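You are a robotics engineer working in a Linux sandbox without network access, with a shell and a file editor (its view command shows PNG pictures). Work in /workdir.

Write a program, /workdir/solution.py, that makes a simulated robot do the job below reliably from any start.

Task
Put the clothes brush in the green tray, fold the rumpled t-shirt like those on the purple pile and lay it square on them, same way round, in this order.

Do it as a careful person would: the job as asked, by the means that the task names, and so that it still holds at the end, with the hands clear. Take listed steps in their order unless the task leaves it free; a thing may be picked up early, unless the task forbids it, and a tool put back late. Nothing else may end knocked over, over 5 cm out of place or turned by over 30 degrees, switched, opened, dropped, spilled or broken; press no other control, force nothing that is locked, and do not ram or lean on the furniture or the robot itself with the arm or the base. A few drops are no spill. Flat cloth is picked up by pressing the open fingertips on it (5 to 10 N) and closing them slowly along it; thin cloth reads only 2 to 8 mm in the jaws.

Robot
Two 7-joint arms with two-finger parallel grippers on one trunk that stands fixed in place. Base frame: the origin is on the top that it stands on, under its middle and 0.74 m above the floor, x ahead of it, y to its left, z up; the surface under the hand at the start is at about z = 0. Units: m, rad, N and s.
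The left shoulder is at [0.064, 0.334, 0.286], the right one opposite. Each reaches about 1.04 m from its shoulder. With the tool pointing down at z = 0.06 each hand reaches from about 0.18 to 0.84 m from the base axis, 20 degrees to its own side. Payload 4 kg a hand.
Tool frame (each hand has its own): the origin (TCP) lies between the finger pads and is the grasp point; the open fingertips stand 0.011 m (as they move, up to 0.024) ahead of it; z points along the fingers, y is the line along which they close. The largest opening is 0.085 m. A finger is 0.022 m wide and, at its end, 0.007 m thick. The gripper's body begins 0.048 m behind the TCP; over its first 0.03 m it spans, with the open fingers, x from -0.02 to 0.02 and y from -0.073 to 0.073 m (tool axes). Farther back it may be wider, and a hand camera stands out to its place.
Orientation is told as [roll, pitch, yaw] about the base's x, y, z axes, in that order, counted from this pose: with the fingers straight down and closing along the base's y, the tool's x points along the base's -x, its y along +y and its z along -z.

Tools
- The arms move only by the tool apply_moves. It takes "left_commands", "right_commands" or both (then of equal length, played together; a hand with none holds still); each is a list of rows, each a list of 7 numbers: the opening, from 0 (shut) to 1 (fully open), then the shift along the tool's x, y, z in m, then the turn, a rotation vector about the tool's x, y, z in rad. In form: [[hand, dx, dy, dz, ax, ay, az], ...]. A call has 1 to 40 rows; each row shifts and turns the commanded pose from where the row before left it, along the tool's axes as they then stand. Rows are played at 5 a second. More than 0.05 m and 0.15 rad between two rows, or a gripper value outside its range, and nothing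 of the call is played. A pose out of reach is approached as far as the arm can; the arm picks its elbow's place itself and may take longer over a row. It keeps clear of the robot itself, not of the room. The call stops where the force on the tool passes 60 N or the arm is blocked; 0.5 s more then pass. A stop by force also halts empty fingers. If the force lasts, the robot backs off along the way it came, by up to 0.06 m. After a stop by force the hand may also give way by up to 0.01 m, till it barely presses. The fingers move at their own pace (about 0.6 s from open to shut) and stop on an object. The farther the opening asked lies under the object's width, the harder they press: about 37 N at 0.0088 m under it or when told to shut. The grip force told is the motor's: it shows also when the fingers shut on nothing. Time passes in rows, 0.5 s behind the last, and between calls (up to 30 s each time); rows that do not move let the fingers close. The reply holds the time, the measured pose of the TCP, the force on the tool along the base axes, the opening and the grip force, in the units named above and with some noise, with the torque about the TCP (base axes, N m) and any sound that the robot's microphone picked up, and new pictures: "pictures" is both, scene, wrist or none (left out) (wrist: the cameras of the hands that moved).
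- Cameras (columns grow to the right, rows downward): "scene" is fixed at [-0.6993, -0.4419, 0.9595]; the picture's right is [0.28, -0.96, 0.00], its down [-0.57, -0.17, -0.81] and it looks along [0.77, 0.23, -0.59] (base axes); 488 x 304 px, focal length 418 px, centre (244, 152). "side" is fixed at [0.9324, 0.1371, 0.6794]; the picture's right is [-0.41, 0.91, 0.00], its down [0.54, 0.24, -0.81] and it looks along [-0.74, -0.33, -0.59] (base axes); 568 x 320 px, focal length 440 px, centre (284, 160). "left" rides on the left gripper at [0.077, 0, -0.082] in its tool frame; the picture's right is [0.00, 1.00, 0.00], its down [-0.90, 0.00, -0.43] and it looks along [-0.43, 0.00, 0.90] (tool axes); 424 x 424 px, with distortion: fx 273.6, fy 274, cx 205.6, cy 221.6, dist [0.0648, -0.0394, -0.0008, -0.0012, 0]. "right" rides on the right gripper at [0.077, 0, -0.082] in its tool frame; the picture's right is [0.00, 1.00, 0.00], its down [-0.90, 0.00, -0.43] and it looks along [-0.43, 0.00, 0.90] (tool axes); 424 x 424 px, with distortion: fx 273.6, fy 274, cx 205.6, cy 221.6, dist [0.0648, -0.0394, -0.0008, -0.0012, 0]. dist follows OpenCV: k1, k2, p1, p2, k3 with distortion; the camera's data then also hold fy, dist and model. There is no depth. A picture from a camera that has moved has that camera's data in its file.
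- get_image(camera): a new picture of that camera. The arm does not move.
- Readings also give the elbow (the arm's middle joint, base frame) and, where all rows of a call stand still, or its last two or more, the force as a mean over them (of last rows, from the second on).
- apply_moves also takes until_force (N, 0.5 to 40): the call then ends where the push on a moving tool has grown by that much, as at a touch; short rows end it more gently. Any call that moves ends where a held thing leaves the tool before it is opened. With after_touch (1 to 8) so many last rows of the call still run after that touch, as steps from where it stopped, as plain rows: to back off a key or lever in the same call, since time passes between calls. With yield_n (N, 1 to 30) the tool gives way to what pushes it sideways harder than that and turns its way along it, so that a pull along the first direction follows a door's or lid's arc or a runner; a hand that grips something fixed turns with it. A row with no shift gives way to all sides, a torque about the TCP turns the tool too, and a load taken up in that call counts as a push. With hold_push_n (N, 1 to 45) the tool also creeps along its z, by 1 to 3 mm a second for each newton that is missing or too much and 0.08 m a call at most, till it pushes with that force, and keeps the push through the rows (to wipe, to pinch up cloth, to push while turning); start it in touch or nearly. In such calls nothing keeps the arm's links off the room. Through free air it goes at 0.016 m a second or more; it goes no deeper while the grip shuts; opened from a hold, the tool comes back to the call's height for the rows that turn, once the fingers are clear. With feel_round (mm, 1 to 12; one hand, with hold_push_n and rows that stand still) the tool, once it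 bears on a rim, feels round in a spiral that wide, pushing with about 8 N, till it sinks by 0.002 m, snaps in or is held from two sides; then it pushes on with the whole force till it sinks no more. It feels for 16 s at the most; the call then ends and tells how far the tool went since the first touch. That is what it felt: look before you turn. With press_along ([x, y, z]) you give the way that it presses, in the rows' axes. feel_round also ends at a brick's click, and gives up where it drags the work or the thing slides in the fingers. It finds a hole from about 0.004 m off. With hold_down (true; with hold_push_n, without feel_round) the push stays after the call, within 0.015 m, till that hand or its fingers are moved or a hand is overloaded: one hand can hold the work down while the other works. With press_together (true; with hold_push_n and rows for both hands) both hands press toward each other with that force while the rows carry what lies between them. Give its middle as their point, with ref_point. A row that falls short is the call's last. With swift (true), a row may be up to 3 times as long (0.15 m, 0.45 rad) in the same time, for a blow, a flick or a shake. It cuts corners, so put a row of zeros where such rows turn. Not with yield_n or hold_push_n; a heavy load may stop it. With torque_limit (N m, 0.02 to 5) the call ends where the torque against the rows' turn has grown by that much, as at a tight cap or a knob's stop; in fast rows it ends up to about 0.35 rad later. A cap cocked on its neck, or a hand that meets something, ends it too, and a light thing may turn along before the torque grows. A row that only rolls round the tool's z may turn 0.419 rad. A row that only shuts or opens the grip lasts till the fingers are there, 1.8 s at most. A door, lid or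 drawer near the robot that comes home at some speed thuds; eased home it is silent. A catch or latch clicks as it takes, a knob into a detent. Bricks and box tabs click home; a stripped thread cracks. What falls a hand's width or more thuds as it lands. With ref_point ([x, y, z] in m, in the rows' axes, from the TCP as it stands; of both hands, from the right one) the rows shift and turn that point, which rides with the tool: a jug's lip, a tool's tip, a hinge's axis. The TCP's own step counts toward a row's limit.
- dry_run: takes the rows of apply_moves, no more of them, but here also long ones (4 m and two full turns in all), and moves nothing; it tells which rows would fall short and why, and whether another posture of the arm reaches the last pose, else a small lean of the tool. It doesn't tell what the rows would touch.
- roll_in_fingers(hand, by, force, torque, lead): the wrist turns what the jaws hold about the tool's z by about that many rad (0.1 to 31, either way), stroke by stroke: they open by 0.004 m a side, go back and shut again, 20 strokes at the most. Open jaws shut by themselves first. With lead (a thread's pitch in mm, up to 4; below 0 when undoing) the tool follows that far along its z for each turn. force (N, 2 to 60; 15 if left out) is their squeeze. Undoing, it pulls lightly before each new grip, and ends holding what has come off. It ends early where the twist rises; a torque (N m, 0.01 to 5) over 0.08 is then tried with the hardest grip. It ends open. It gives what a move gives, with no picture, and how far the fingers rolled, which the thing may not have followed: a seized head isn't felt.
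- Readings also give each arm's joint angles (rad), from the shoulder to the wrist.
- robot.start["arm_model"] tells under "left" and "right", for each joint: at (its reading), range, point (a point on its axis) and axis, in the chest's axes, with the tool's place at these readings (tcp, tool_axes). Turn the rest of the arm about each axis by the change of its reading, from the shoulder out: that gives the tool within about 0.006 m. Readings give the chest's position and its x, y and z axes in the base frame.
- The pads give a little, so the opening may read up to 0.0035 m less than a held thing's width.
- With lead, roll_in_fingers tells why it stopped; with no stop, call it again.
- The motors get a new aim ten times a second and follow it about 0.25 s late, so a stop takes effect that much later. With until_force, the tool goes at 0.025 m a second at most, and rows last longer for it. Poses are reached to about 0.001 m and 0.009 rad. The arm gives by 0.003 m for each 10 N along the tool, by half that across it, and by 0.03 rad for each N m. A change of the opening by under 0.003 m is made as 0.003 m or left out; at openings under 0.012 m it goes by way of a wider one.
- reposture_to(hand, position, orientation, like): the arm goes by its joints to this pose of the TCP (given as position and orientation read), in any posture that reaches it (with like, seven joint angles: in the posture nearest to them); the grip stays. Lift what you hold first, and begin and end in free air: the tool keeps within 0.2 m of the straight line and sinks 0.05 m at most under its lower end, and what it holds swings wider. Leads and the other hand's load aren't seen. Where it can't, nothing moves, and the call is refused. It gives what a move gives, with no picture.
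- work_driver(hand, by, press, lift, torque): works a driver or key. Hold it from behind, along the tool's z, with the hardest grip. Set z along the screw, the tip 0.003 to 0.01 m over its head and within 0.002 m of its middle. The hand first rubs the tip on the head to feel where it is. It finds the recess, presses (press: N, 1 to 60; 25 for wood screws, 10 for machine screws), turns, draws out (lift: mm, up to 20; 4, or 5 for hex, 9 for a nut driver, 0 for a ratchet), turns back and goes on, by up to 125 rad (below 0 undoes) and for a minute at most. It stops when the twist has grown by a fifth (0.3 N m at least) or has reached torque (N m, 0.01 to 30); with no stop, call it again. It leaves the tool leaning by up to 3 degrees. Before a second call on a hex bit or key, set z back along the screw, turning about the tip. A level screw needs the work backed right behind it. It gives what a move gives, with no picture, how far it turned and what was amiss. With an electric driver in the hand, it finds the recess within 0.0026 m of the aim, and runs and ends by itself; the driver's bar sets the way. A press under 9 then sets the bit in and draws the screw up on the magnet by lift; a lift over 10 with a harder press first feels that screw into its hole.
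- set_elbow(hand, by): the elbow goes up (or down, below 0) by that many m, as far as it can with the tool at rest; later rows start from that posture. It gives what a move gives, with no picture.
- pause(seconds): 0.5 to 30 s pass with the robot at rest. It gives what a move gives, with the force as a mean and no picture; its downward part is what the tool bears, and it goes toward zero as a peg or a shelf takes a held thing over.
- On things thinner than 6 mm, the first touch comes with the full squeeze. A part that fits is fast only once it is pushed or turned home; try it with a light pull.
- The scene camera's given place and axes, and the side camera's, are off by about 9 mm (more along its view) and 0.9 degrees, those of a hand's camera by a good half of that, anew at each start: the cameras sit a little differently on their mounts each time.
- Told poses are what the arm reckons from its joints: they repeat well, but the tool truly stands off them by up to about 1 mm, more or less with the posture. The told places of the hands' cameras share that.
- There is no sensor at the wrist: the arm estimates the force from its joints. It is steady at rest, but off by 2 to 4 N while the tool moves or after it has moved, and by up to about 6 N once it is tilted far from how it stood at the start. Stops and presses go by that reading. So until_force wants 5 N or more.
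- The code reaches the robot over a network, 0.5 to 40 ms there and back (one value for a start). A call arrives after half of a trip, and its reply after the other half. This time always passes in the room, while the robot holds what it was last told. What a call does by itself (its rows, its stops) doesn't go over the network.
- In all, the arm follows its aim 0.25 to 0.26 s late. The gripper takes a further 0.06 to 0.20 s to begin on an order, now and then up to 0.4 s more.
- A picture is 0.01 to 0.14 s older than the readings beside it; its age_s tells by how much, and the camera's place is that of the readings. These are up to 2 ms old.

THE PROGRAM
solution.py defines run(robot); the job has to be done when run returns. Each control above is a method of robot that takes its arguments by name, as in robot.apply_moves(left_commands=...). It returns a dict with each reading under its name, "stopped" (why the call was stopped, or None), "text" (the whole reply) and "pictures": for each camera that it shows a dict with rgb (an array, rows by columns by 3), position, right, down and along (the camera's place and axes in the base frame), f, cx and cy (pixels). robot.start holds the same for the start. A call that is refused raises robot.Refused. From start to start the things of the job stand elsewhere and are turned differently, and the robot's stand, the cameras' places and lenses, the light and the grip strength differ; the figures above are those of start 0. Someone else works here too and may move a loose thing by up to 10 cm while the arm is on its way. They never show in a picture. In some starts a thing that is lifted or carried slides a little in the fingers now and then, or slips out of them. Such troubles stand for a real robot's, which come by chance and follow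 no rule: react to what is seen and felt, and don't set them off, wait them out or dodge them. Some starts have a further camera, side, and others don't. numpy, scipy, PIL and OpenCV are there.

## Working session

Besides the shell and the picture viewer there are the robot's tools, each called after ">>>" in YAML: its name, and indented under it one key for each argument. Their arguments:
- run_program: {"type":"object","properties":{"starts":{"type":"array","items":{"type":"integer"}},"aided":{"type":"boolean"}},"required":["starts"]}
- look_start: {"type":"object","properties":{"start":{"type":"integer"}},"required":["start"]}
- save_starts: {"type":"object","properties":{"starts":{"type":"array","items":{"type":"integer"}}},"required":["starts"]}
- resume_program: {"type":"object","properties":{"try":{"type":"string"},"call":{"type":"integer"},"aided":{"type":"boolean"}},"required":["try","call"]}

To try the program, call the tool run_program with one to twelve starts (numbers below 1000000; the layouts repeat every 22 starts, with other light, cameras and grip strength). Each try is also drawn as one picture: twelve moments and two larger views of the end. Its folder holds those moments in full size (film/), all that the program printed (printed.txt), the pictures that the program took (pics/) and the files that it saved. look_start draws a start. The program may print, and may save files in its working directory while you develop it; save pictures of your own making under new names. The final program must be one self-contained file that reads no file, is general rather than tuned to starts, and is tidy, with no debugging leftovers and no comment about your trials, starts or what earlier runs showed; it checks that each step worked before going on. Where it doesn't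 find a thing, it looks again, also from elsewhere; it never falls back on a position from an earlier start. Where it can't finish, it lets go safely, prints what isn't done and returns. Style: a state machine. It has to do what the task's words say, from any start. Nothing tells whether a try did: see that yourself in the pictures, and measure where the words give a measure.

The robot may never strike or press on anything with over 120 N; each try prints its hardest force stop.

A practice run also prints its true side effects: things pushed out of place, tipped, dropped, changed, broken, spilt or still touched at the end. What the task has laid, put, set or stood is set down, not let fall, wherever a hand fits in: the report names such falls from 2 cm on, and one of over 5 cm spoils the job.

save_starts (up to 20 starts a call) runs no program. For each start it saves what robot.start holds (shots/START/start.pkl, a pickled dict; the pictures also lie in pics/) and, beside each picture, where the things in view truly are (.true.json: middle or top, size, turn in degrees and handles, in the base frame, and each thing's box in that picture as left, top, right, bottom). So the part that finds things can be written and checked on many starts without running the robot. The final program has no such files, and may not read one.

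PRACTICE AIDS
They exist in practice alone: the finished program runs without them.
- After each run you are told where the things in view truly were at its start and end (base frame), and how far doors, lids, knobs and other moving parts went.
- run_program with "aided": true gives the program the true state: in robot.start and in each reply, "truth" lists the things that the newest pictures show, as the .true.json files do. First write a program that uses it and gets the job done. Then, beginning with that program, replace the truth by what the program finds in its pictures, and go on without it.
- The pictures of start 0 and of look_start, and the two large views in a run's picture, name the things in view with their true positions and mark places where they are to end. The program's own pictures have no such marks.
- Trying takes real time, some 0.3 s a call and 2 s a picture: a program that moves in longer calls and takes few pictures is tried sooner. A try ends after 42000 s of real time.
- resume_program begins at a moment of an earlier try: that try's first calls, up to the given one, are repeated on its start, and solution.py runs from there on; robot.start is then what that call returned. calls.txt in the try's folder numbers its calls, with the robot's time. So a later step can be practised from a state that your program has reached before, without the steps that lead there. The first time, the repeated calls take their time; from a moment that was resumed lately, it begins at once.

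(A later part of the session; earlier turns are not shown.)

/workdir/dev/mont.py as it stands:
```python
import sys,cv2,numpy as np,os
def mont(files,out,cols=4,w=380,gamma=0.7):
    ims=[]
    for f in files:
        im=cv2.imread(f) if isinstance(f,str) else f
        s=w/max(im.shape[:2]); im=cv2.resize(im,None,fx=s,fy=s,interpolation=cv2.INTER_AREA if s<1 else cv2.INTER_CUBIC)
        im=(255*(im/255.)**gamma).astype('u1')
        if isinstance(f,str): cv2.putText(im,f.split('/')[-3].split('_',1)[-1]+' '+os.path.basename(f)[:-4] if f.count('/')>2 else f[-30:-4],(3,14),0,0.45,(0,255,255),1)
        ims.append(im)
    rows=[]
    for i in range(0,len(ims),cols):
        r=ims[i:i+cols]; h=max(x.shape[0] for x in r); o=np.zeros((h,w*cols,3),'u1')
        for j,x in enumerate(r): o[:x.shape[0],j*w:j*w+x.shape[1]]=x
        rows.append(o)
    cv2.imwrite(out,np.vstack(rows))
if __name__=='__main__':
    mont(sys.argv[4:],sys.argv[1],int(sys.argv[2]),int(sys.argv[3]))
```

>>> run_program:
  starts: [0,10,16,18,20,22,32,38,40,42,44,54]
  aided: true

```text
start 0: the program ran to its end; ended at 102 s after 62 calls; force stops 0; side effects: none; picture: runs/007_start0/film.png
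truly, at the start (base frame, m): clothes brush middle [0.286, -0.508, 0.079], turned -95.0 degrees; green tray top [0.266, 0.164, 0.004], turned -102.0 degrees; small t-shirt middle [0.141, -0.14, 0.026], its own corners (two of the hem, then the upper outer ends) [[0.159, -0.145, 0.001], [0.122, -0.09, 0.001], [0.098, -0.055, 0.005], [0.211, -0.21, 0.001]], the middle of its top edge [0.134, -0.025, 0.001], 24% lying open; folded school t-shirt middle [0.279, -0.516, 0.052], turned -106.0 degrees; folded school t-shirt middle [0.279, -0.527, 0.031], turned -105.0 degrees; folded school t-shirt middle [0.286, -0.521, 0.01], turned -108.0 degrees
truly, at the end (base frame, m): clothes brush middle [0.286, -0.508, 0.079], turned -95.0 degrees; green tray top [0.266, 0.164, 0.004], turned -102.0 degrees; small t-shirt middle [0.447, 0.146, 0.023], its own corners (two of the hem, then the upper outer ends) [[0.402, 0.119, 0.002], [0.358, 0.145, 0.059], [0.712, 0.178, 0.023], [0.32, 0.188, 0.01]], the middle of its top edge [0.485, 0.164, 0.002], 30% lying open; folded school t-shirt middle [0.279, -0.516, 0.052], turned -106.0 degrees; folded school t-shirt middle [0.279, -0.527, 0.031], turned -105.0 degrees; folded school t-shirt middle [0.286, -0.521, 0.01], turned -108.0 degrees

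start 10: the program ran to its end; ended at 99 s after 58 calls; force stops 1, the hardest at 128 N; side effects: none; picture: runs/007_start10/film.png
truly, at the start (base frame, m): clothes brush middle [0.185, -0.535, 0.079], turned -64.0 degrees; green tray top [0.238, 0.073, 0.004], turned -50.0 degrees; small t-shirt middle [0.182, -0.176, 0.026], its own corners (two of the hem, then the upper outer ends) [[0.199, -0.182, 0.001], [0.164, -0.125, 0.001], [0.142, -0.09, 0.005], [0.249, -0.248, 0.001]], the middle of its top edge [0.179, -0.061, 0.001], 24% lying open; folded school t-shirt middle [0.183, -0.544, 0.052], turned -76.0 degrees; folded school t-shirt middle [0.189, -0.547, 0.031], turned -75.0 degrees; folded school t-shirt middle [0.193, -0.538, 0.01], turned -78.0 degrees; green tray middle [0.238, 0.073, 0.013], turned -50.0 degrees
truly, at the end (base frame, m): clothes brush middle [0.185, -0.535, 0.079], turned -64.0 degrees; green tray top [0.238, 0.073, 0.004], turned -50.0 degrees; small t-shirt middle [0.542, -0.36, 0.026], its own corners (two of the hem, then the upper outer ends) [[0.492, -0.398, 0.005], [0.514, -0.324, 0.044], [0.519, -0.315, 0.001], [0.453, -0.431, 0.001]], the middle of its top edge [0.448, -0.31, 0.011], 23% lying open; folded school t-shirt middle [0.183, -0.544, 0.052], turned -76.0 degrees; folded school t-shirt middle [0.189, -0.547, 0.031], turned -75.0 degrees; folded school t-shirt middle [0.193, -0.538, 0.01], turned -78.0 degrees

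start 16: the program ran to its end; ended at 96 s after 58 calls; force stops 1, the hardest at 68 N; side effects: none; picture: runs/007_start16/film.png
truly, at the start (base frame, m): clothes brush middle [0.235, -0.526, 0.079], turned -68.0 degrees; green tray top [0.192, 0.122, 0.004], turned -123.0 degrees; small t-shirt middle [0.142, -0.143, 0.026], its own corners (two of the hem, then the upper outer ends) [[0.159, -0.15, 0.001], [0.13, -0.09, 0.001], [0.111, -0.053, 0.005], [0.202, -0.221, 0.001]], the middle of its top edge [0.15, -0.028, 0.001], 24% lying open; folded school t-shirt middle [0.232, -0.536, 0.052], turned -79.0 degrees; folded school t-shirt middle [0.239, -0.536, 0.031], turned -78.0 degrees; folded school t-shirt middle [0.243, -0.529, 0.01], turned -81.0 degrees
truly, at the end (base frame, m): clothes brush middle [0.235, -0.526, 0.079], turned -68.0 degrees; green tray top [0.192, 0.122, 0.004], turned -123.0 degrees; small t-shirt middle [0.489, -0.407, 0.015], its own corners (two of the hem, then the upper outer ends) [[0.419, -0.321, 0.023], [0.316, -0.379, 0.002], [0.36, -0.472, 0.001], [0.7, -0.354, 0.003]], the middle of its top edge [0.517, -0.381, 0.002], 36% lying open; folded school t-shirt middle [0.232, -0.536, 0.052], turned -79.0 degrees; folded school t-shirt middle [0.239, -0.536, 0.031], turned -78.0 degrees; folded school t-shirt middle [0.243, -0.529, 0.01], turned -81.0 degrees

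start 18: the program ran to its end; ended at 92 s after 50 calls; force stops 0; side effects: none; picture: runs/007_start18/film.png
truly, at the start (base frame, m): clothes brush middle [0.282, -0.409, 0.079], turned -111.0 degrees; green tray top [0.203, 0.131, 0.004], turned -58.0 degrees; small t-shirt middle [0.192, -0.116, 0.026], its own corners (two of the hem, then the upper outer ends) [[0.206, -0.128, 0.001], [0.196, -0.062, 0.001], [0.189, -0.021, 0.005], [0.225, -0.209, 0.001]], the middle of its top edge [0.235, -0.009, 0.001], 24% lying open; folded school t-shirt middle [0.273, -0.414, 0.052], turned -123.0 degrees; folded school t-shirt middle [0.27, -0.418, 0.031], turned -122.0 degrees; folded school t-shirt middle [0.278, -0.416, 0.01], turned -125.0 degrees
truly, at the end (base frame, m): clothes brush middle [0.282, -0.409, 0.079], turned -111.0 degrees; green tray top [0.203, 0.131, 0.004], turned -58.0 degrees; small t-shirt middle [0.356, -0.191, 0.017], its own corners (two of the hem, then the upper outer ends) [[0.424, -0.187, 0.002], [0.346, 0.032, 0.004], [0.426, -0.085, 0.026], [0.353, -0.339, 0.077]], the middle of its top edge [0.327, -0.24, 0.028], 32% lying open; folded school t-shirt middle [0.273, -0.414, 0.052], turned -123.0 degrees; folded school t-shirt middle [0.27, -0.418, 0.031], turned -122.0 degrees; folded school t-shirt middle [0.278, -0.416, 0.01], turned -125.0 degrees

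start 20: the program crashed; ended at 100 s after 45 calls; force stops 1, the hardest at 70 N; side effects: none; picture: runs/007_start20/film.png
truly, at the start (base frame, m): clothes brush middle [0.221, -0.482, 0.079], turned -74.0 degrees; green tray top [0.204, 0.148, 0.004], turned -102.0 degrees; small t-shirt middle [0.185, -0.098, 0.026], its own corners (two of the hem, then the upper outer ends) [[0.202, -0.105, 0.001], [0.17, -0.047, 0.001], [0.149, -0.01, 0.005], [0.249, -0.174, 0.001]], the middle of its top edge [0.188, 0.017, 0.001], 24% lying open; folded school t-shirt middle [0.218, -0.491, 0.052], turned -86.0 degrees; folded school t-shirt middle [0.224, -0.494, 0.031], turned -85.0 degrees; folded school t-shirt middle [0.229, -0.489, 0.01], turned -88.0 degrees
truly, at the end (base frame, m): clothes brush middle [0.221, -0.482, 0.079], turned -74.0 degrees; green tray top [0.204, 0.148, 0.004], turned -102.0 degrees; small t-shirt middle [0.632, -0.082, 0.016], its own corners (two of the hem, then the upper outer ends) [[0.651, -0.324, 0.021], [0.641, -0.286, 0.019], [0.554, -0.011, 0.002], [0.569, -0.082, 0.001]], the middle of its top edge [0.641, 0.124, 0.024], 27% lying open
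Traceback (most recent call last):
  File "solution.py", line 229, in run
    carry(a,{'left':[[0.5,y+d,0.55]],'right':[[0.5,y-d,0.55]]},0.08); a.snap('side','scene')
    ~~~~~^^^^^^^^^^^^^^^^^^^^^^^^^^^^^^^^^^^^^^^^^^^^^^^^^^^^^^^^^^^
  File "solution.py", line 196, in carry
    return a.play(paths,swift=True,**kw)
           ~~~~~~^^^^^^^^^^^^^^^^^^^^^^^
  File "solution.py", line 32, in play
    s.last=s.r.apply_moves(**cmd,**kw); s.n+=1
           ~~~~~~~~~~~~~~~^^^^^^^^^^^^
Refused: row 1 steps farther than a row can; nothing moved

start 22: the program ran to its end; ended at 96 s after 58 calls; force stops 2, the hardest at 142 N; side effects: none; picture: runs/007_start22/film.png
truly, at the start (base frame, m): clothes brush middle [0.286, -0.508, 0.079], turned -95.0 degrees; green tray top [0.266, 0.164, 0.004], turned -102.0 degrees; small t-shirt middle [0.141, -0.14, 0.026], its own corners (two of the hem, then the upper outer ends) [[0.159, -0.145, 0.001], [0.122, -0.09, 0.001], [0.098, -0.055, 0.005], [0.211, -0.21, 0.001]], the middle of its top edge [0.134, -0.025, 0.001], 24% lying open; folded school t-shirt middle [0.279, -0.516, 0.052], turned -106.0 degrees; folded school t-shirt middle [0.279, -0.527, 0.031], turned -105.0 degrees; folded school t-shirt middle [0.286, -0.521, 0.01], turned -108.0 degrees; green tray middle [0.266, 0.164, 0.013], turned -102.0 degrees
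truly, at the end (base frame, m): clothes brush middle [0.286, -0.508, 0.079], turned -95.0 degrees; green tray top [0.266, 0.164, 0.004], turned -102.0 degrees; small t-shirt middle [0.542, -0.381, 0.02], its own corners (two of the hem, then the upper outer ends) [[0.478, -0.342, 0.002], [0.621, -0.323, 0.002], [0.526, -0.447, 0.001], [0.332, -0.422, 0.008]], the middle of its top edge [0.529, -0.409, 0.002], 32% lying open; folded school t-shirt middle [0.279, -0.516, 0.052], turned -106.0 degrees; folded school t-shirt middle [0.279, -0.527, 0.031], turned -105.0 degrees; folded school t-shirt middle [0.286, -0.521, 0.01], turned -108.0 degrees

start 32: the program crashed; ended at 71 s after 41 calls; force stops 0; side effects: none; picture: runs/007_start32/film.png
truly, at the start (base frame, m): clothes brush middle [0.185, -0.535, 0.079], turned -64.0 degrees; green tray top [0.238, 0.073, 0.004], turned -50.0 degrees; small t-shirt middle [0.182, -0.176, 0.026], its own corners (two of the hem, then the upper outer ends) [[0.2, -0.182, 0.001], [0.164, -0.125, 0.001], [0.142, -0.09, 0.005], [0.249, -0.248, 0.001]], the middle of its top edge [0.179, -0.061, 0.001], 24% lying open; folded school t-shirt middle [0.183, -0.544, 0.052], turned -76.0 degrees; folded school t-shirt middle [0.19, -0.547, 0.031], turned -75.0 degrees; folded school t-shirt middle [0.194, -0.538, 0.01], turned -78.0 degrees; green tray middle [0.238, 0.073, 0.013], turned -50.0 degrees
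truly, at the end (base frame, m): clothes brush middle [0.185, -0.535, 0.079], turned -64.0 degrees; green tray top [0.238, 0.073, 0.004], turned -50.0 degrees; small t-shirt middle [0.629, -0.092, 0.017], its own corners (two of the hem, then the upper outer ends) [[0.636, -0.338, 0.018], [0.655, -0.302, 0.002], [0.531, -0.023, 0.001], [0.591, -0.08, 0.001]], the middle of its top edge [0.635, 0.123, 0.021], 31% lying open; green tray middle [0.238, 0.073, 0.013], turned -50.0 degrees; laundry tray middle [0.46, 0.4, 0.03], turned 0.0 degrees
Traceback (most recent call last):
  File "solution.py", line 229, in run
    carry(a,{'left':[[0.5,y+d,0.55]],'right':[[0.5,y-d,0.55]]},0.08); a.snap('side','scene')
    ~~~~~^^^^^^^^^^^^^^^^^^^^^^^^^^^^^^^^^^^^^^^^^^^^^^^^^^^^^^^^^^^
  File "solution.py", line 196, in carry
    return a.play(paths,swift=True,**kw)
           ~~~~~~^^^^^^^^^^^^^^^^^^^^^^^
  File "solution.py", line 32, in play
    s.last=s.r.apply_moves(**cmd,**kw); s.n+=1
           ~~~~~~~~~~~~~~~^^^^^^^^^^^^
Refused: row 1 steps farther than a row can; nothing moved

start 38: the program ran to its end; ended at 108 s after 58 calls; force stops 1, the hardest at 83 N; side effects: none; picture: runs/007_start38/film.png
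truly, at the start (base frame, m): clothes brush middle [0.235, -0.526, 0.079], turned -68.0 degrees; green tray top [0.192, 0.122, 0.004], turned -123.0 degrees; small t-shirt middle [0.142, -0.143, 0.026], its own corners (two of the hem, then the upper outer ends) [[0.159, -0.15, 0.001], [0.13, -0.09, 0.001], [0.111, -0.053, 0.005], [0.202, -0.221, 0.001]], the middle of its top edge [0.15, -0.028, 0.001], 24% lying open; folded school t-shirt middle [0.232, -0.536, 0.052], turned -79.0 degrees; folded school t-shirt middle [0.239, -0.536, 0.031], turned -78.0 degrees; folded school t-shirt middle [0.243, -0.529, 0.01], turned -81.0 degrees
truly, at the end (base frame, m): clothes brush middle [0.235, -0.526, 0.079], turned -68.0 degrees; green tray top [0.192, 0.122, 0.004], turned -123.0 degrees; small t-shirt middle [0.462, 0.136, 0.015], its own corners (two of the hem, then the upper outer ends) [[0.385, 0.105, 0.002], [0.395, 0.202, 0.007], [0.697, 0.192, 0.013], [0.288, 0.182, 0.001]], the middle of its top edge [0.513, 0.165, 0.002], 36% lying open; folded school t-shirt middle [0.232, -0.536, 0.052], turned -79.0 degrees; folded school t-shirt middle [0.239, -0.536, 0.031], turned -78.0 degrees; folded school t-shirt middle [0.243, -0.529, 0.01], turned -81.0 degrees

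start 40: the program ran to its end; ended at 102 s after 54 calls; force stops 1, the hardest at 80 N; side effects: none; picture: runs/007_start40/film.png
truly, at the start (base frame, m): clothes brush middle [0.282, -0.409, 0.079], turned -111.0 degrees; green tray top [0.203, 0.131, 0.004], turned -58.0 degrees; small t-shirt middle [0.192, -0.116, 0.026], its own corners (two of the hem, then the upper outer ends) [[0.206, -0.128, 0.001], [0.196, -0.062, 0.001], [0.189, -0.021, 0.005], [0.225, -0.209, 0.001]], the middle of its top edge [0.235, -0.009, 0.001], 24% lying open; folded school t-shirt middle [0.273, -0.414, 0.052], turned -123.0 degrees; folded school t-shirt middle [0.27, -0.418, 0.031], turned -122.0 degrees; folded school t-shirt middle [0.278, -0.416, 0.01], turned -125.0 degrees
truly, at the end (base frame, m): clothes brush middle [0.282, -0.409, 0.079], turned -111.0 degrees; green tray top [0.203, 0.131, 0.004], turned -58.0 degrees; small t-shirt middle [0.633, -0.195, 0.013], its own corners (two of the hem, then the upper outer ends) [[0.536, -0.314, 0.002], [0.488, -0.039, 0.002], [0.696, 0.003, 0.027], [0.687, -0.305, 0.036]], the middle of its top edge [0.654, -0.177, 0.006], 53% lying open; folded school t-shirt middle [0.273, -0.414, 0.052], turned -123.0 degrees; folded school t-shirt middle [0.27, -0.418, 0.031], turned -122.0 degrees; folded school t-shirt middle [0.278, -0.416, 0.01], turned -125.0 degrees

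start 42: the program crashed; ended at 80 s after 41 calls; force stops 1, the hardest at 65 N; side effects: ww tee is still touched; picture: runs/007_start42/film.png
truly, at the start (base frame, m): clothes brush middle [0.221, -0.482, 0.079], turned -74.0 degrees; green tray top [0.204, 0.148, 0.004], turned -102.0 degrees; small t-shirt middle [0.185, -0.098, 0.026], its own corners (two of the hem, then the upper outer ends) [[0.202, -0.105, 0.001], [0.17, -0.047, 0.001], [0.149, -0.01, 0.005], [0.249, -0.174, 0.001]], the middle of its top edge [0.188, 0.017, 0.001], 24% lying open; folded school t-shirt middle [0.218, -0.491, 0.052], turned -86.0 degrees; folded school t-shirt middle [0.224, -0.494, 0.031], turned -85.0 degrees; folded school t-shirt middle [0.229, -0.489, 0.01], turned -88.0 degrees
truly, at the end (base frame, m): clothes brush middle [0.221, -0.482, 0.079], turned -74.0 degrees; green tray top [0.204, 0.148, 0.004], turned -102.0 degrees; small t-shirt middle [0.613, -0.099, 0.021], its own corners (two of the hem, then the upper outer ends) [[0.634, -0.331, 0.013], [0.656, -0.292, 0.004], [0.555, -0.004, 0.057], [0.535, -0.061, 0.006]], the middle of its top edge [0.576, 0.074, 0.002], 30% lying open; green tray middle [0.204, 0.148, 0.013], turned -102.0 degrees
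Traceback (most recent call last):
  File "solution.py", line 229, in run
    carry(a,{'left':[[0.5,y+d,0.55]],'right':[[0.5,y-d,0.55]]},0.08); a.snap('side','scene')
    ~~~~~^^^^^^^^^^^^^^^^^^^^^^^^^^^^^^^^^^^^^^^^^^^^^^^^^^^^^^^^^^^
  File "solution.py", line 196, in carry
    return a.play(paths,swift=True,**kw)
           ~~~~~~^^^^^^^^^^^^^^^^^^^^^^^
  File "solution.py", line 32, in play
    s.last=s.r.apply_moves(**cmd,**kw); s.n+=1
           ~~~~~~~~~~~~~~~^^^^^^^^^^^^
Refused: row 1 steps farther than a row can; nothing moved

start 44: the program crashed; ended at 86 s after 41 calls; force stops 0; side effects: none; picture: runs/007_start44/film.png
truly, at the start (base frame, m): clothes brush middle [0.286, -0.508, 0.079], turned -95.0 degrees; green tray top [0.266, 0.164, 0.004], turned -102.0 degrees; small t-shirt middle [0.141, -0.14, 0.026], its own corners (two of the hem, then the upper outer ends) [[0.159, -0.145, 0.001], [0.122, -0.09, 0.001], [0.098, -0.055, 0.005], [0.211, -0.209, 0.001]], the middle of its top edge [0.134, -0.025, 0.001], 24% lying open; folded school t-shirt middle [0.279, -0.515, 0.052], turned -106.0 degrees; folded school t-shirt middle [0.28, -0.527, 0.031], turned -105.0 degrees; folded school t-shirt middle [0.286, -0.52, 0.01], turned -108.0 degrees; green tray middle [0.266, 0.164, 0.013], turned -102.0 degrees
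truly, at the end (base frame, m): clothes brush middle [0.286, -0.508, 0.079], turned -95.0 degrees; green tray top [0.266, 0.164, 0.004], turned -102.0 degrees; small t-shirt middle [0.645, -0.075, 0.009], its own corners (two of the hem, then the upper outer ends) [[0.695, -0.325, 0.006], [0.679, -0.282, 0.01], [0.536, 0.005, 0.006], [0.512, -0.071, 0.007]], the middle of its top edge [0.674, 0.133, 0.001], 41% lying open; green tray middle [0.266, 0.164, 0.013], turned -102.0 degrees
Traceback (most recent call last):
  File "solution.py", line 229, in run
    carry(a,{'left':[[0.5,y+d,0.55]],'right':[[0.5,y-d,0.55]]},0.08); a.snap('side','scene')
    ~~~~~^^^^^^^^^^^^^^^^^^^^^^^^^^^^^^^^^^^^^^^^^^^^^^^^^^^^^^^^^^^
  File "solution.py", line 196, in carry
    return a.play(paths,swift=True,**kw)
           ~~~~~~^^^^^^^^^^^^^^^^^^^^^^^
  File "solution.py", line 32, in play
    s.last=s.r.apply_moves(**cmd,**kw); s.n+=1
           ~~~~~~~~~~~~~~~^^^^^^^^^^^^
Refused: row 1 steps farther than a row can; nothing moved

start 54: the program crashed; ended at 87 s after 41 calls; force stops 0; side effects: ww tee is still touched; picture: runs/007_start54/film.png
truly, at the start (base frame, m): clothes brush middle [0.185, -0.535, 0.079], turned -64.0 degrees; green tray top [0.238, 0.073, 0.004], turned -50.0 degrees; small t-shirt middle [0.182, -0.176, 0.026], its own corners (two of the hem, then the upper outer ends) [[0.199, -0.182, 0.001], [0.164, -0.125, 0.001], [0.142, -0.09, 0.005], [0.249, -0.248, 0.001]], the middle of its top edge [0.179, -0.061, 0.001], 24% lying open; folded school t-shirt middle [0.183, -0.544, 0.052], turned -76.0 degrees; folded school t-shirt middle [0.189, -0.547, 0.031], turned -75.0 degrees; folded school t-shirt middle [0.193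, -0.538, 0.01], turned -78.0 degrees; green tray middle [0.238, 0.073, 0.013], turned -50.0 degrees
truly, at the end (base frame, m): clothes brush middle [0.185, -0.535, 0.079], turned -64.0 degrees; green tray top [0.238, 0.073, 0.004], turned -50.0 degrees; small t-shirt middle [0.628, -0.09, 0.018], its own corners (two of the hem, then the upper outer ends) [[0.63, -0.327, 0.012], [0.647, -0.293, 0.004], [0.537, -0.008, 0.001], [0.592, -0.09, 0.001]], the middle of its top edge [0.664, 0.12, 0.019], 29% lying open; green tray middle [0.238, 0.073, 0.013], turned -50.0 degrees; laundry tray middle [0.46, 0.4, 0.03], turned 0.0 degrees
Traceback (most recent call last):
  File "solution.py", line 229, in run
    carry(a,{'left':[[0.5,y+d,0.55]],'right':[[0.5,y-d,0.55]]},0.08); a.snap('side','scene')
    ~~~~~^^^^^^^^^^^^^^^^^^^^^^^^^^^^^^^^^^^^^^^^^^^^^^^^^^^^^^^^^^^
  File "solution.py", line 196, in carry
    return a.play(paths,swift=True,**kw)
           ~~~~~~^^^^^^^^^^^^^^^^^^^^^^^
  File "solution.py", line 32, in play
    s.last=s.r.apply_moves(**cmd,**kw); s.n+=1
           ~~~~~~~~~~~~~~~^^^^^^^^^^^^
Refused: row 1 steps farther than a row can; nothing moved
```

```bash
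cd /workdir; python3 - <<'E'
import sys; sys.path.insert(0,'dev')
from mont import *
import glob
ims=[]
for s in [0,10,16,18,20,22,32,38,40,42,44,54]:
    fs=sorted(glob.glob(f'runs/007_start{s}/o_*.png'))
    for i in range(4):
        im=cv2.imread(fs[i])[30:280,60:400].copy() if i<len(fs) else np.zeros((250,340,3),'u1')
        cv2.putText(im,f'{s}/{i}',(3,14),0,0.5,(0,255,255),1); ims.append(im)
mont(ims[:24],'tmp/a.png',4,340);mont(ims[24:],'tmp/b.png',4,340)
E
grep -h 'stopped in' runs/007*/log.txt | grep -v "^ " | sed 's/F \[.*stopped/stopped/' | cut -c1-230 | head -20
```

```text
38 left [0.5  0.1  0.55] -> [0.5011, 0.1014, 0.5337] [-0.712, 0.328, 1.45] stopped in row 6 (right hand): the held thing left the tool; the commanded pose is now the measured one t 86.7 sim 2.4 real 51.0
38 right [ 0.5  -0.3   0.55] -> [0.5033, -0.2879, 0.534] [-0.768, -0.063, 1.597] stopped in row 6 (right hand): the held thing left the tool; the commanded pose is now the measured one t 86.7 sim 2.4 real 51.0
46 left [0.686 0.174 0.18 ] -> [0.7089, 0.1767, 0.1364] [0.031, -0.002, 1.574] stopped in row 2 (left hand): the arm was blocked; the commanded pose is now the measured one t 99.6 sim 1.5 real 15.2
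46 right [ 0.686 -0.376  0.18 ] -> [0.7063, -0.3763, 0.1249] [0.052, 0.009, 1.571] stopped in row 2 (left hand): the arm was blocked; the commanded pose is now the measured one t 99.6 sim 1.5 real 15.2
27 left [0.637 0.134 0.182] -> [0.6355, 0.1355, 0.0719] [0.149, -0.051, 1.573] stopped in row 2 (right hand): the arm was blocked (hand on something outside); the commanded pose is now the measured one t 67.2 sim 1.3 real 23.5
27 right [ 0.636 -0.338  0.181] -> [0.634, -0.3411, 0.0712] [0.167, 0.012, 1.649] stopped in row 2 (right hand): the arm was blocked (hand on something outside); the commanded pose is now the measured one t 67.2 sim 1.3 real 23.5
34 left [0.5  0.1  0.55] -> [0.4995, 0.0985, 0.5497] [-0.742, 0.333, 1.436] stopped in row 5 (left hand): the held thing left the tool; the commanded pose is now the measured one t 82.4 sim 2.9 real 73.9
34 right [ 0.5  -0.3   0.55] -> [0.4978, -0.3009, 0.5492] [-0.803, -0.045, 1.592] stopped in row 5 (left hand): the held thing left the tool; the commanded pose is now the measured one t 82.4 sim 2.9 real 73.9
40 left [0.71  0.175 0.04 ] -> [0.6626, 0.1754, 0.0938] [0.091, 0.0, 1.569] stopped in row 15 (right hand): the force on the tool passed its limit at 128 N (the readings are from after the stop); the commanded pose is now the meas
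40 right [ 0.71  -0.375  0.04 ] -> [0.6579, -0.3779, 0.0936] [0.018, 0.002, 1.567] stopped in row 15 (right hand): the force on the tool passed its limit at 128 N (the readings are from after the stop); the commanded pose is now t
32 left [0.67  0.153 0.024] -> [0.6735, 0.1521, 0.0477] [-0.119, 0.025, 1.788] stopped in row 2 (left hand): the force on the tool passed its limit at 68 N (the readings are from after the stop); the commanded pose is now the meas
32 right [ 0.523 -0.225  0.024] -> [0.5229, -0.2249, 0.0273] [-0.005, 0.01, -2.11] stopped in row 2 (left hand): the force on the tool passed its limit at 68 N (the readings are from after the stop); the commanded pose is now the 
42 left [0.686 0.176 0.18 ] -> [0.7005, 0.1799, 0.1084] [0.079, -0.014, 1.572] stopped in row 2 (left hand): the arm was blocked; the commanded pose is now the measured one t 91.9 sim 1.5 real 8.4
42 right [ 0.686 -0.378  0.179] -> [0.7149, -0.3736, 0.1697] [-0.019, -0.01, 1.571] stopped in row 2 (left hand): the arm was blocked; the commanded pose is now the measured one t 91.9 sim 1.5 real 8.4
35 left [0.5   0.115 0.55 ] -> [0.493, 0.0942, 0.5512] [-0.754, 0.375, 1.365] stopped in row 1 (right hand): the arm was blocked; the commanded pose is now the measured one t 82.8 sim 1.3 real 33.6
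35 right [ 0.5   -0.315  0.55 ] -> [0.4808, -0.2788, 0.5357] [-0.716, -0.107, 1.706] stopped in row 1 (right hand): the arm was blocked; the commanded pose is now the measured one t 82.8 sim 1.3 real 33.6
36 left [0.71  0.115 0.04 ] -> [0.3265, 0.1046, 0.4518] [-0.504, 0.391, 1.462] stopped in row 6 (right hand): the arm was blocked; the commanded pose is now the measured one t 84.9 sim 2.1 real 57.1
36 right [ 0.71  -0.315  0.04 ] -> [0.304, -0.2673, 0.4415] [-0.544, -0.131, 1.665] stopped in row 6 (right hand): the arm was blocked; the commanded pose is now the measured one t 84.9 sim 2.1 real 57.1
28 left [0.647 0.131 0.061] -> [0.6337, 0.1278, 0.0643] [0.059, -0.01, 1.871] stopped in row 1 (right hand): the arm was blocked (hand on something outside); the commanded pose is now the measured one t 80.7 sim 1.1 real 21.7
28 right [ 0.647 -0.331  0.061] -> [0.634, -0.3324, 0.0637] [0.035, -0.044, 1.743] stopped in row 1 (right hand): the arm was blocked (hand on something outside); the commanded pose is now the measured one t 80.7 sim 1.1 real 21.7
```

View /workdir/tmp/a.png

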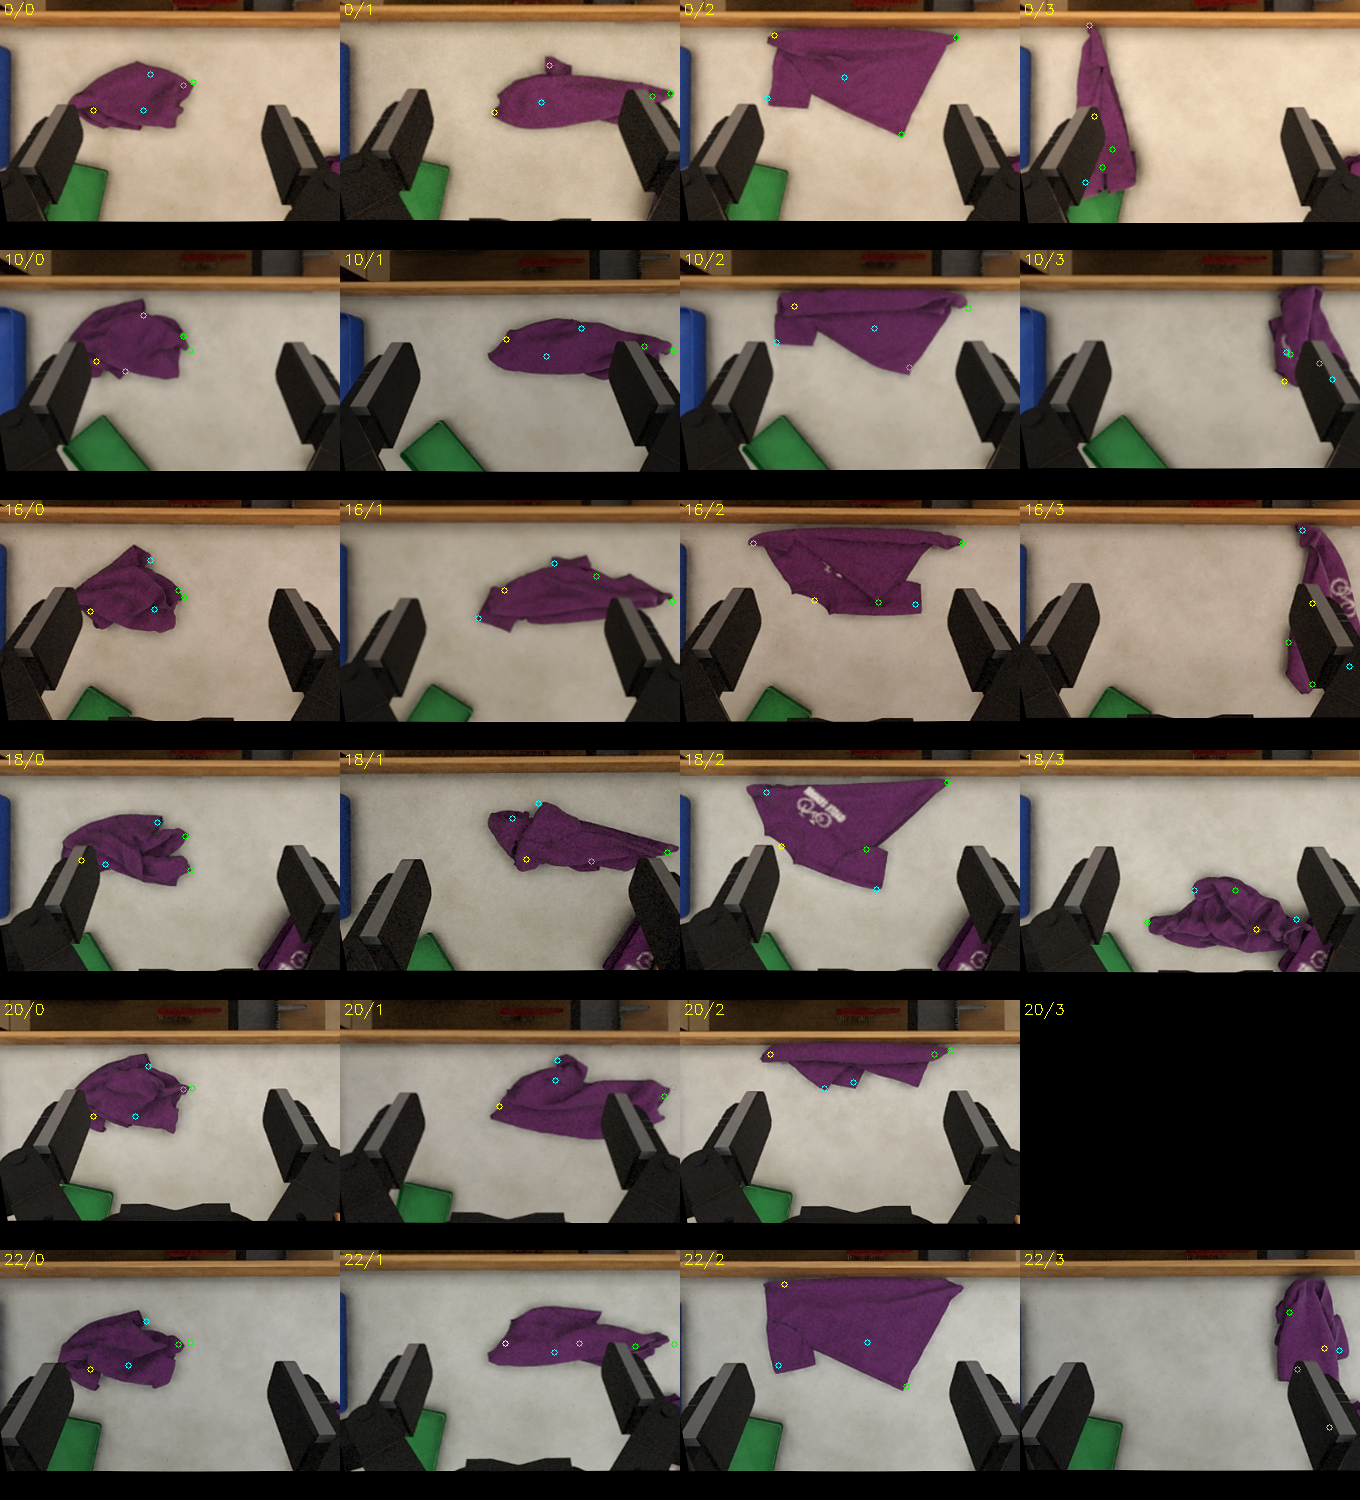

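View /workdir/tmp/b.png

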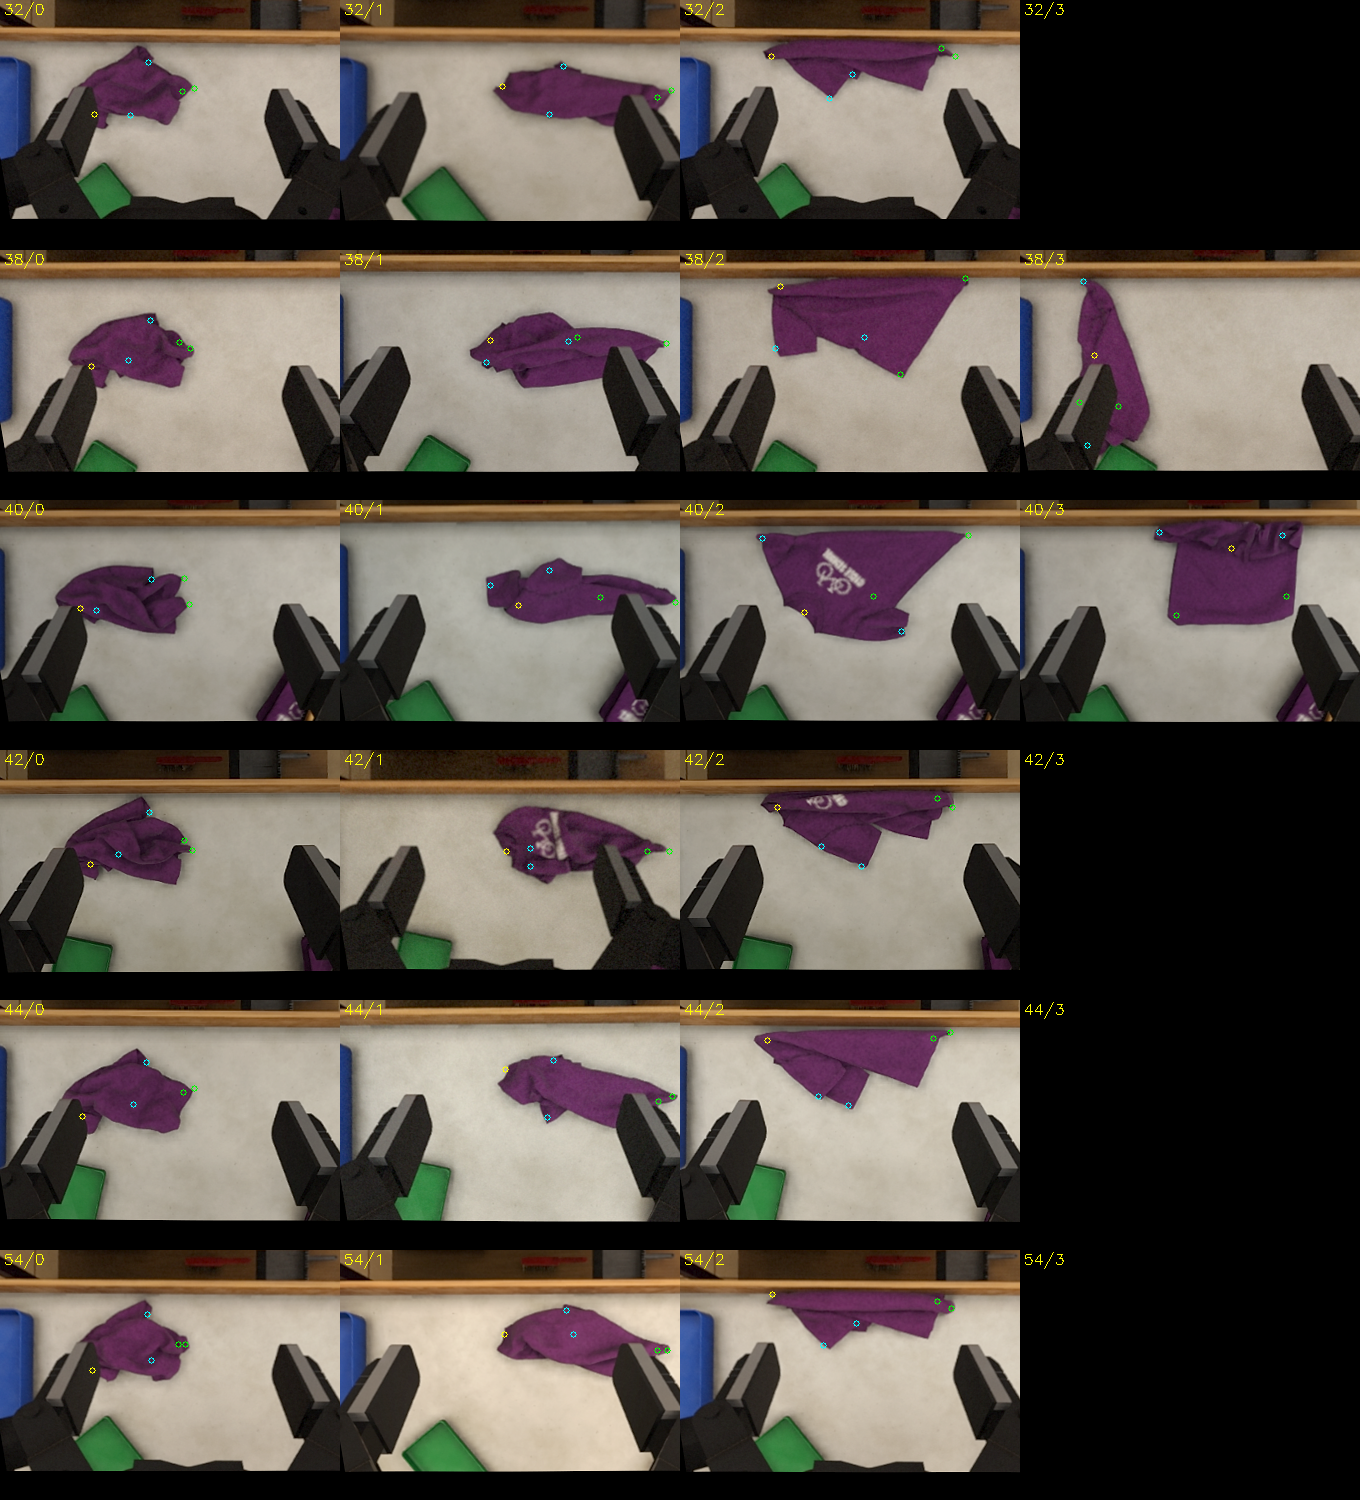

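```bash
cd /workdir; sh() { grep -v -e '^snap' -e '^   ' runs/007_start$1/log.txt | sed -E 's/\] \[[-0-9., ]*\] F/] F/; s/\[[^]]*\] -> //; s/ None t [0-9.]*//; s/; the commanded.*one//' | cut -c1-150; }; sh 40 | sed -n '1,200p' | awk 'NR>9' | head -75; for s in 0 10 16 18 20 22 32 38 42 44 54; do echo $s $(grep mode runs/007_start$s/log.txt) $(grep -o ' w 0.0[0-2][0-9]* ' runs/007_start$s/log.txt | awk '{print $2*1000}' | uniq | tr '\n' ' '); done
```

```text
8 left [0.4914, -0.1001, 0.5676] F [0.2, -1.0, -1.2] w 0.085 sim 2.4 real 7.9
8 right [0.3897, -0.4804, 0.3802] F [-2.8, -0.7, 0.3] w 0.085 sim 2.4 real 7.9
look 1 area 0.0383
9 left [0.3898, 0.4792, 0.3794] F [1.4, 0.6, -2.9] w 0.085 sim 3.6 real 2.7
9 right [0.5136, -0.0952, 0.1198] F [-0.3, -0.4, -1.1] w 0.0425 sim 3.6 real 2.7
10 right [0.5144, -0.0947, 0.0267] F [-0.6, 0.9, 3.8] w 0.0429 sim 1.2 real 12.4
11 right [0.5144, -0.0946, 0.0265] F [-0.5, 0.9, 6.5] w 0.0429 sim 1.3 real 30.9
12 right [0.5141, -0.0946, 0.0284] F [-1.2, -0.5, 6.8] w 0.007 sim 7.7 real 187.0
13 right [0.5281, 0.1524, 0.6562] F [-1.1, -1.8, -0.7] w 0.0043 sim 2.5 real 58.5
14 right [0.5279, -0.4479, 0.0384] F [-1.4, -1.1, -0.8] w 0.0043 sim 4.3 real 82.8
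15 right [0.5277, -0.4496, 0.0371] F [-1.4, -0.8, -1.5] w 0.0343 sim 1.9 real 34.1
16 right [0.5272, -0.4491, 0.1579] F [-0.5, -3.3, -0.7] w 0.0343 sim 0.9 real 11.2
17 left [0.3887, 0.4806, 0.3801] F [0.5, -2.0, -0.4] w 0.085 sim 4.1 real 2.5
17 right [0.4905, -0.1008, 0.5664] F [-1.9, -1.8, 0.4] w 0.0846 sim 4.1 real 2.5
look 2 area 0.0420
18 left [0.5483, -0.0346, 0.1222] F [0.8, -1.6, -1.2] w 0.0425 sim 3.1 real 2.5
18 right [0.5309, -0.4636, 0.1185] F [0.0, -1.1, -2.0] w 0.0425 sim 3.1 real 2.5
19 left [0.5481, -0.0351, 0.0266] F [2.2, 0.3, 0.8] w 0.0425 sim 1.9 real 25.2
19 right [0.5301, -0.4644, 0.0242] F [-0.1, -0.1, 0.9] w 0.0425 sim 1.9 real 25.2
20 left [0.5484, -0.0356, 0.025] F [-0.2, 1.8, 6.8] w 0.0429 sim 1.4 real 27.9
21 right [0.5309, -0.4643, 0.0233] F [-1.9, -0.1, 7.2] w 0.0429 sim 1.3 real 26.5
22 left [0.5487, -0.0362, 0.027] F [-0.2, 0.4, 7.2] w 0.0035 sim 2.9 real 68.7
23 right [0.5301, -0.4646, 0.0252] F [-0.8, -1.8, 6.4] w 0.0039 sim 3.0 real 88.3
24 left [0.502, 0.1157, 0.4457] F [0.3, -0.1, -1.3] w 0.0035 sim 2.1 real 61.2
24 right [0.4981, -0.3157, 0.4464] F [-2.5, -1.3, -0.6] w 0.0039 sim 2.1 real 61.3
25 left [0.5003, 0.1304, 0.4492] F [1.2, -1.1, -1.4] w 0.0035 sim 0.9 real 24.1
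25 right [0.5009, -0.3301, 0.4508] F [-2.8, 1.2, -0.3] w 0.0039 sim 0.9 real 24.1
26 left [0.4992, 0.1448, 0.4498] F [2.3, -3.9, -0.4] w 0.0035 sim 0.7 real 20.3
26 right [0.5006, -0.3452, 0.4504] F [-3.1, 0.1, 0.5] w 0.0039 sim 0.7 real 20.3
27 left [0.6771, 0.1448, 0.042] F [-18.4, -0.3, 9.0] w 0.0031 sim 3.8 real 90.6
27 right [0.6773, -0.3454, 0.044] F [-18.6, 0.7, 7.5] w 0.0039 sim 3.8 real 90.6
28 left [0.6657, 0.1457, 0.0369] F [-24.6, 2.4, 3.6] w 0.0316 sim 2.2 real 45.2
28 right [0.6664, -0.3439, 0.0401] F [-28.1, 3.5, 1.7] w 0.0308 sim 2.2 real 45.2
29 left [0.6864, 0.144, 0.1597] F [2.3, -1.2, -0.9] w 0.0343 sim 1.8 real 17.5
29 right [0.6866, -0.3452, 0.161] F [-0.5, -0.5, -1.7] w 0.0339 sim 1.8 real 17.5
30 left [0.4937, -0.0988, 0.5679] F [0.1, 0.4, -0.4] w 0.0846 sim 4.3 real 3.6
30 right [0.3911, -0.4816, 0.38] F [-2.2, -1.3, 0.2] w 0.085 sim 4.3 real 3.6
look 3 area 0.0856
31 left [0.6726, 0.1317, 0.1213] F [0.5, 0.6, -0.4] w 0.0425 sim 3.3 real 2.6
31 right [0.4569, -0.1916, 0.1208] F [0.5, -1.0, -0.9] w 0.0425 sim 3.3 real 2.6
32 left [0.6748, 0.1313, 0.0506] F [-18.2, 3.3, 34.2] w 0.0413 sim 1.3 real 11.9
32 right [0.4561, -0.1916, 0.0278] F [0.0, -1.8, 1.8] w 0.0429 sim 1.3 real 11.9
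33 left [0.6731, 0.1313, 0.0527] F [-2.0, 0.3, 7.8] w 0.0421 sim 1.3 real 25.9
34 right [0.4569, -0.1919, 0.0266] F [-0.4, -1.4, 6.0] w 0.0429 sim 1.4 real 24.2
35 left [0.6727, 0.1313, 0.0362] F [-1.5, -1.0, 5.3] w 0.0016 sim 2.9 real 71.4
36 right [0.458, -0.1917, 0.0284] F [1.6, -1.0, 6.6] w 0.0039 sim 2.9 real 84.7
37 left [0.6756, 0.131, 0.233] F [0.6, -1.8, -1.7] w 0.0016 sim 3.1 real 90.6
37 right [0.4579, -0.191, 0.2257] F [0.5, 0.4, -1.9] w 0.0035 sim 3.1 real 90.6
38 left [0.499, 0.0988, 0.5504] F [0.6, -2.6, -2.3] w 0.0016 sim 2.2 real 48.0
38 right [0.501, -0.2995, 0.5468] F [-2.4, 1.4, 0.3] w 0.0035 sim 2.2 real 48.0
39 left [0.4996, 0.112, 0.5502] F [1.4, -5.5, -1.0] w 0.0016 sim 0.8 real 12.1
39 right [0.5014, -0.3124, 0.5468] F [-3.8, 5.7, -1.5] w 0.0035 sim 0.8 real 12.1
40 left [0.6943, 0.1107, 0.0576] F [1.5, 0.6, -0.4] w 0.0 stopped in row 15 (left hand): the force on the tool passed its limit at 80 N (the readings 
40 right [0.6975, -0.3149, 0.06] F [0.2, -0.2, 0.7] w 0.0035 stopped in row 15 (left hand): the force on the tool passed its limit at 80 N (the readin
41 left [0.6859, 0.1095, 0.0606] F [-20.9, 2.5, 9.2] w 0.0312 sim 1.2 real 13.8
41 right [0.6861, -0.3141, 0.0605] F [-33.0, 0.4, 7.1] w 0.03 sim 1.2 real 13.8
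42 left [0.6947, 0.111, 0.1747] F [1.2, -0.2, -0.3] w 0.0339 sim 1.7 real 7.9
42 right [0.697, -0.3129, 0.1781] F [0.9, -0.6, -2.1] w 0.0343 sim 1.7 real 7.9
43 left [0.4906, -0.0993, 0.5679] F [0.5, 0.3, -0.3] w 0.085 sim 3.4 real 2.8
43 right [0.3902, -0.4794, 0.3816] F [-1.0, -1.2, -1.1] w 0.085 sim 3.4 real 2.8
look 4 area 0.0801
0 mode 0 6.7 4.5 3.8 3.5 3.8 3.2 3.8 3.2 3.8 3.2 3.8 3.2 3.5 2.6 3.5 2.6 3.5 3.2
10 mode 1 7.3 7.5 3.6 3.1 3.9 3.1 3.9 3.1 3.9 3.1 3.9 3.1 3.6 3.1 29.1 29.6 3.6 4.4 3.6 2.3
16 mode 2 6.5 6.1 4.2 3.4 4.9 3.4 4.9 3.4 4.9 3.4 4.9 3.4 4.6 26.2 24.7 5.3 3.4 3
18 mode 3 8.4 8 7.2 4.7 7.6 2.5 4.4 2.5 4.4 2.5 4.4 2.5 4.4 2.5 6.8 3.6 6.5 3.6 6.5 3.6 6.1 3.6 6.1 3.6
20 mode 0 7.4 7 7.4 3.9 3.5 6.6 7 4.3 7 4.3 7 4.3 7 3.9 4.7
22 mode 1 7.2 6.8 8.8 4.8 4.4 7.5 4.8 2.3 4.4 2.3 4.4 2.3 4.4 2.3 4.4 3.2 7.2 2.9 3.6 3.2 2.9
32 mode 2 6.7 3.2 4 2.7 4 2.7 4 2.7 4 2.7 3.6 25.6
38 mode 3 7.1 6.8 3.6 3.2 3.6 3.2 3.6 3.2 3.6 3.2 3.6 4.4 6.8 4.4 6.5 4.4
42 mode 1 7.2 6.8 3.2 4 3.6 4 3.6 4 3.6 4 3.6 4 3.6 28.1 27.7 6.1 4.3
44 mode 2 6.9 6.3 5.7 3.9 3.6 3.3 3.6 3.3 3.6 3.3 3.6 3.3 3.6 3.3
54 mode 3 7.2 6.8 8 5.7 5.3 7.2 4.9 3.4 4.9 3.4 4.9 4.2 4.9 3.4 4.6 16.7
```

```bash
cd /workdir; python3 - <<'E'
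import cv2,numpy as np
ims=[]
for s,k in [(40,3),(0,3),(16,3),(44,3)]:
    im=cv2.imread(f'runs/007_start{s}/o_{k:02d}.png')[50:190,125:370]
    im=cv2.resize(im,None,fx=3,fy=3,interpolation=cv2.INTER_CUBIC); ims.append((255*(im/255.)**0.6).astype('u1'))
cv2.imwrite('tmp/a.png',np.vstack([np.hstack(ims[:2]),np.hstack(ims[2:])]))
E
grep -B1 '^look 3' runs/007_start{40,0,16,44,18,22}/log.txt | grep snap | cut -c1-260
```

```text
runs/007_start40/log.txt-snap left real 0.8 {'centre': [0.605, -0.095, 0.007], 'own_corners': [[0.687, -0.37, 0.009], [0.534, -0.133, 0.005], [0.679, 0.145, 0.007], [0.447, -0.202, 0.001]], 'lies_open': 0.63, 'neck': [0.495, 0.041, 0.002]}
runs/007_start0/log.txt-snap left real 0.8 {'centre': [0.626, -0.068, 0.008], 'own_corners': [[0.683, -0.341, 0.003], [0.439, -0.203, 0.002], [0.529, 0.133, 0.01], [0.583, -0.059, 0.001]], 'lies_open': 0.6, 'neck': [0.687, 0.114, 0.046]}
runs/007_start16/log.txt-snap left real 0.8 {'centre': [0.626, -0.1, 0.007], 'own_corners': [[0.668, -0.355, 0.007], [0.519, -0.144, 0.018], [0.667, 0.168, 0.024], [0.515, -0.238, 0.001]], 'lies_open': 0.52, 'neck': [0.526, 0.014, 0.002]}
runs/007_start44/log.txt-snap left real 0.7 {'centre': [0.645, -0.075, 0.009], 'own_corners': [[0.695, -0.325, 0.006], [0.679, -0.282, 0.01], [0.536, 0.005, 0.006], [0.512, -0.071, 0.007]], 'lies_open': 0.41, 'neck': [0.674, 0.133, 0.001]}
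runs/007_start18/log.txt-snap left real 0.8 {'centre': [0.613, -0.045, 0.009], 'own_corners': [[0.696, -0.318, 0.011], [0.528, -0.116, 0.001], [0.67, 0.135, 0.001], [0.428, -0.139, 0.009]], 'lies_open': 0.56, 'neck': [0.536, 0.098, 0.002]}
runs/007_start22/log.txt-snap left real 0.7 {'centre': [0.616, -0.091, 0.006], 'own_corners': [[0.688, -0.368, 0.005], [0.434, -0.216, 0.002], [0.487, 0.104, 0.005], [0.546, -0.117, 0.008]], 'lies_open': 0.66, 'neck': [0.69, 0.089, 0.002]}
```

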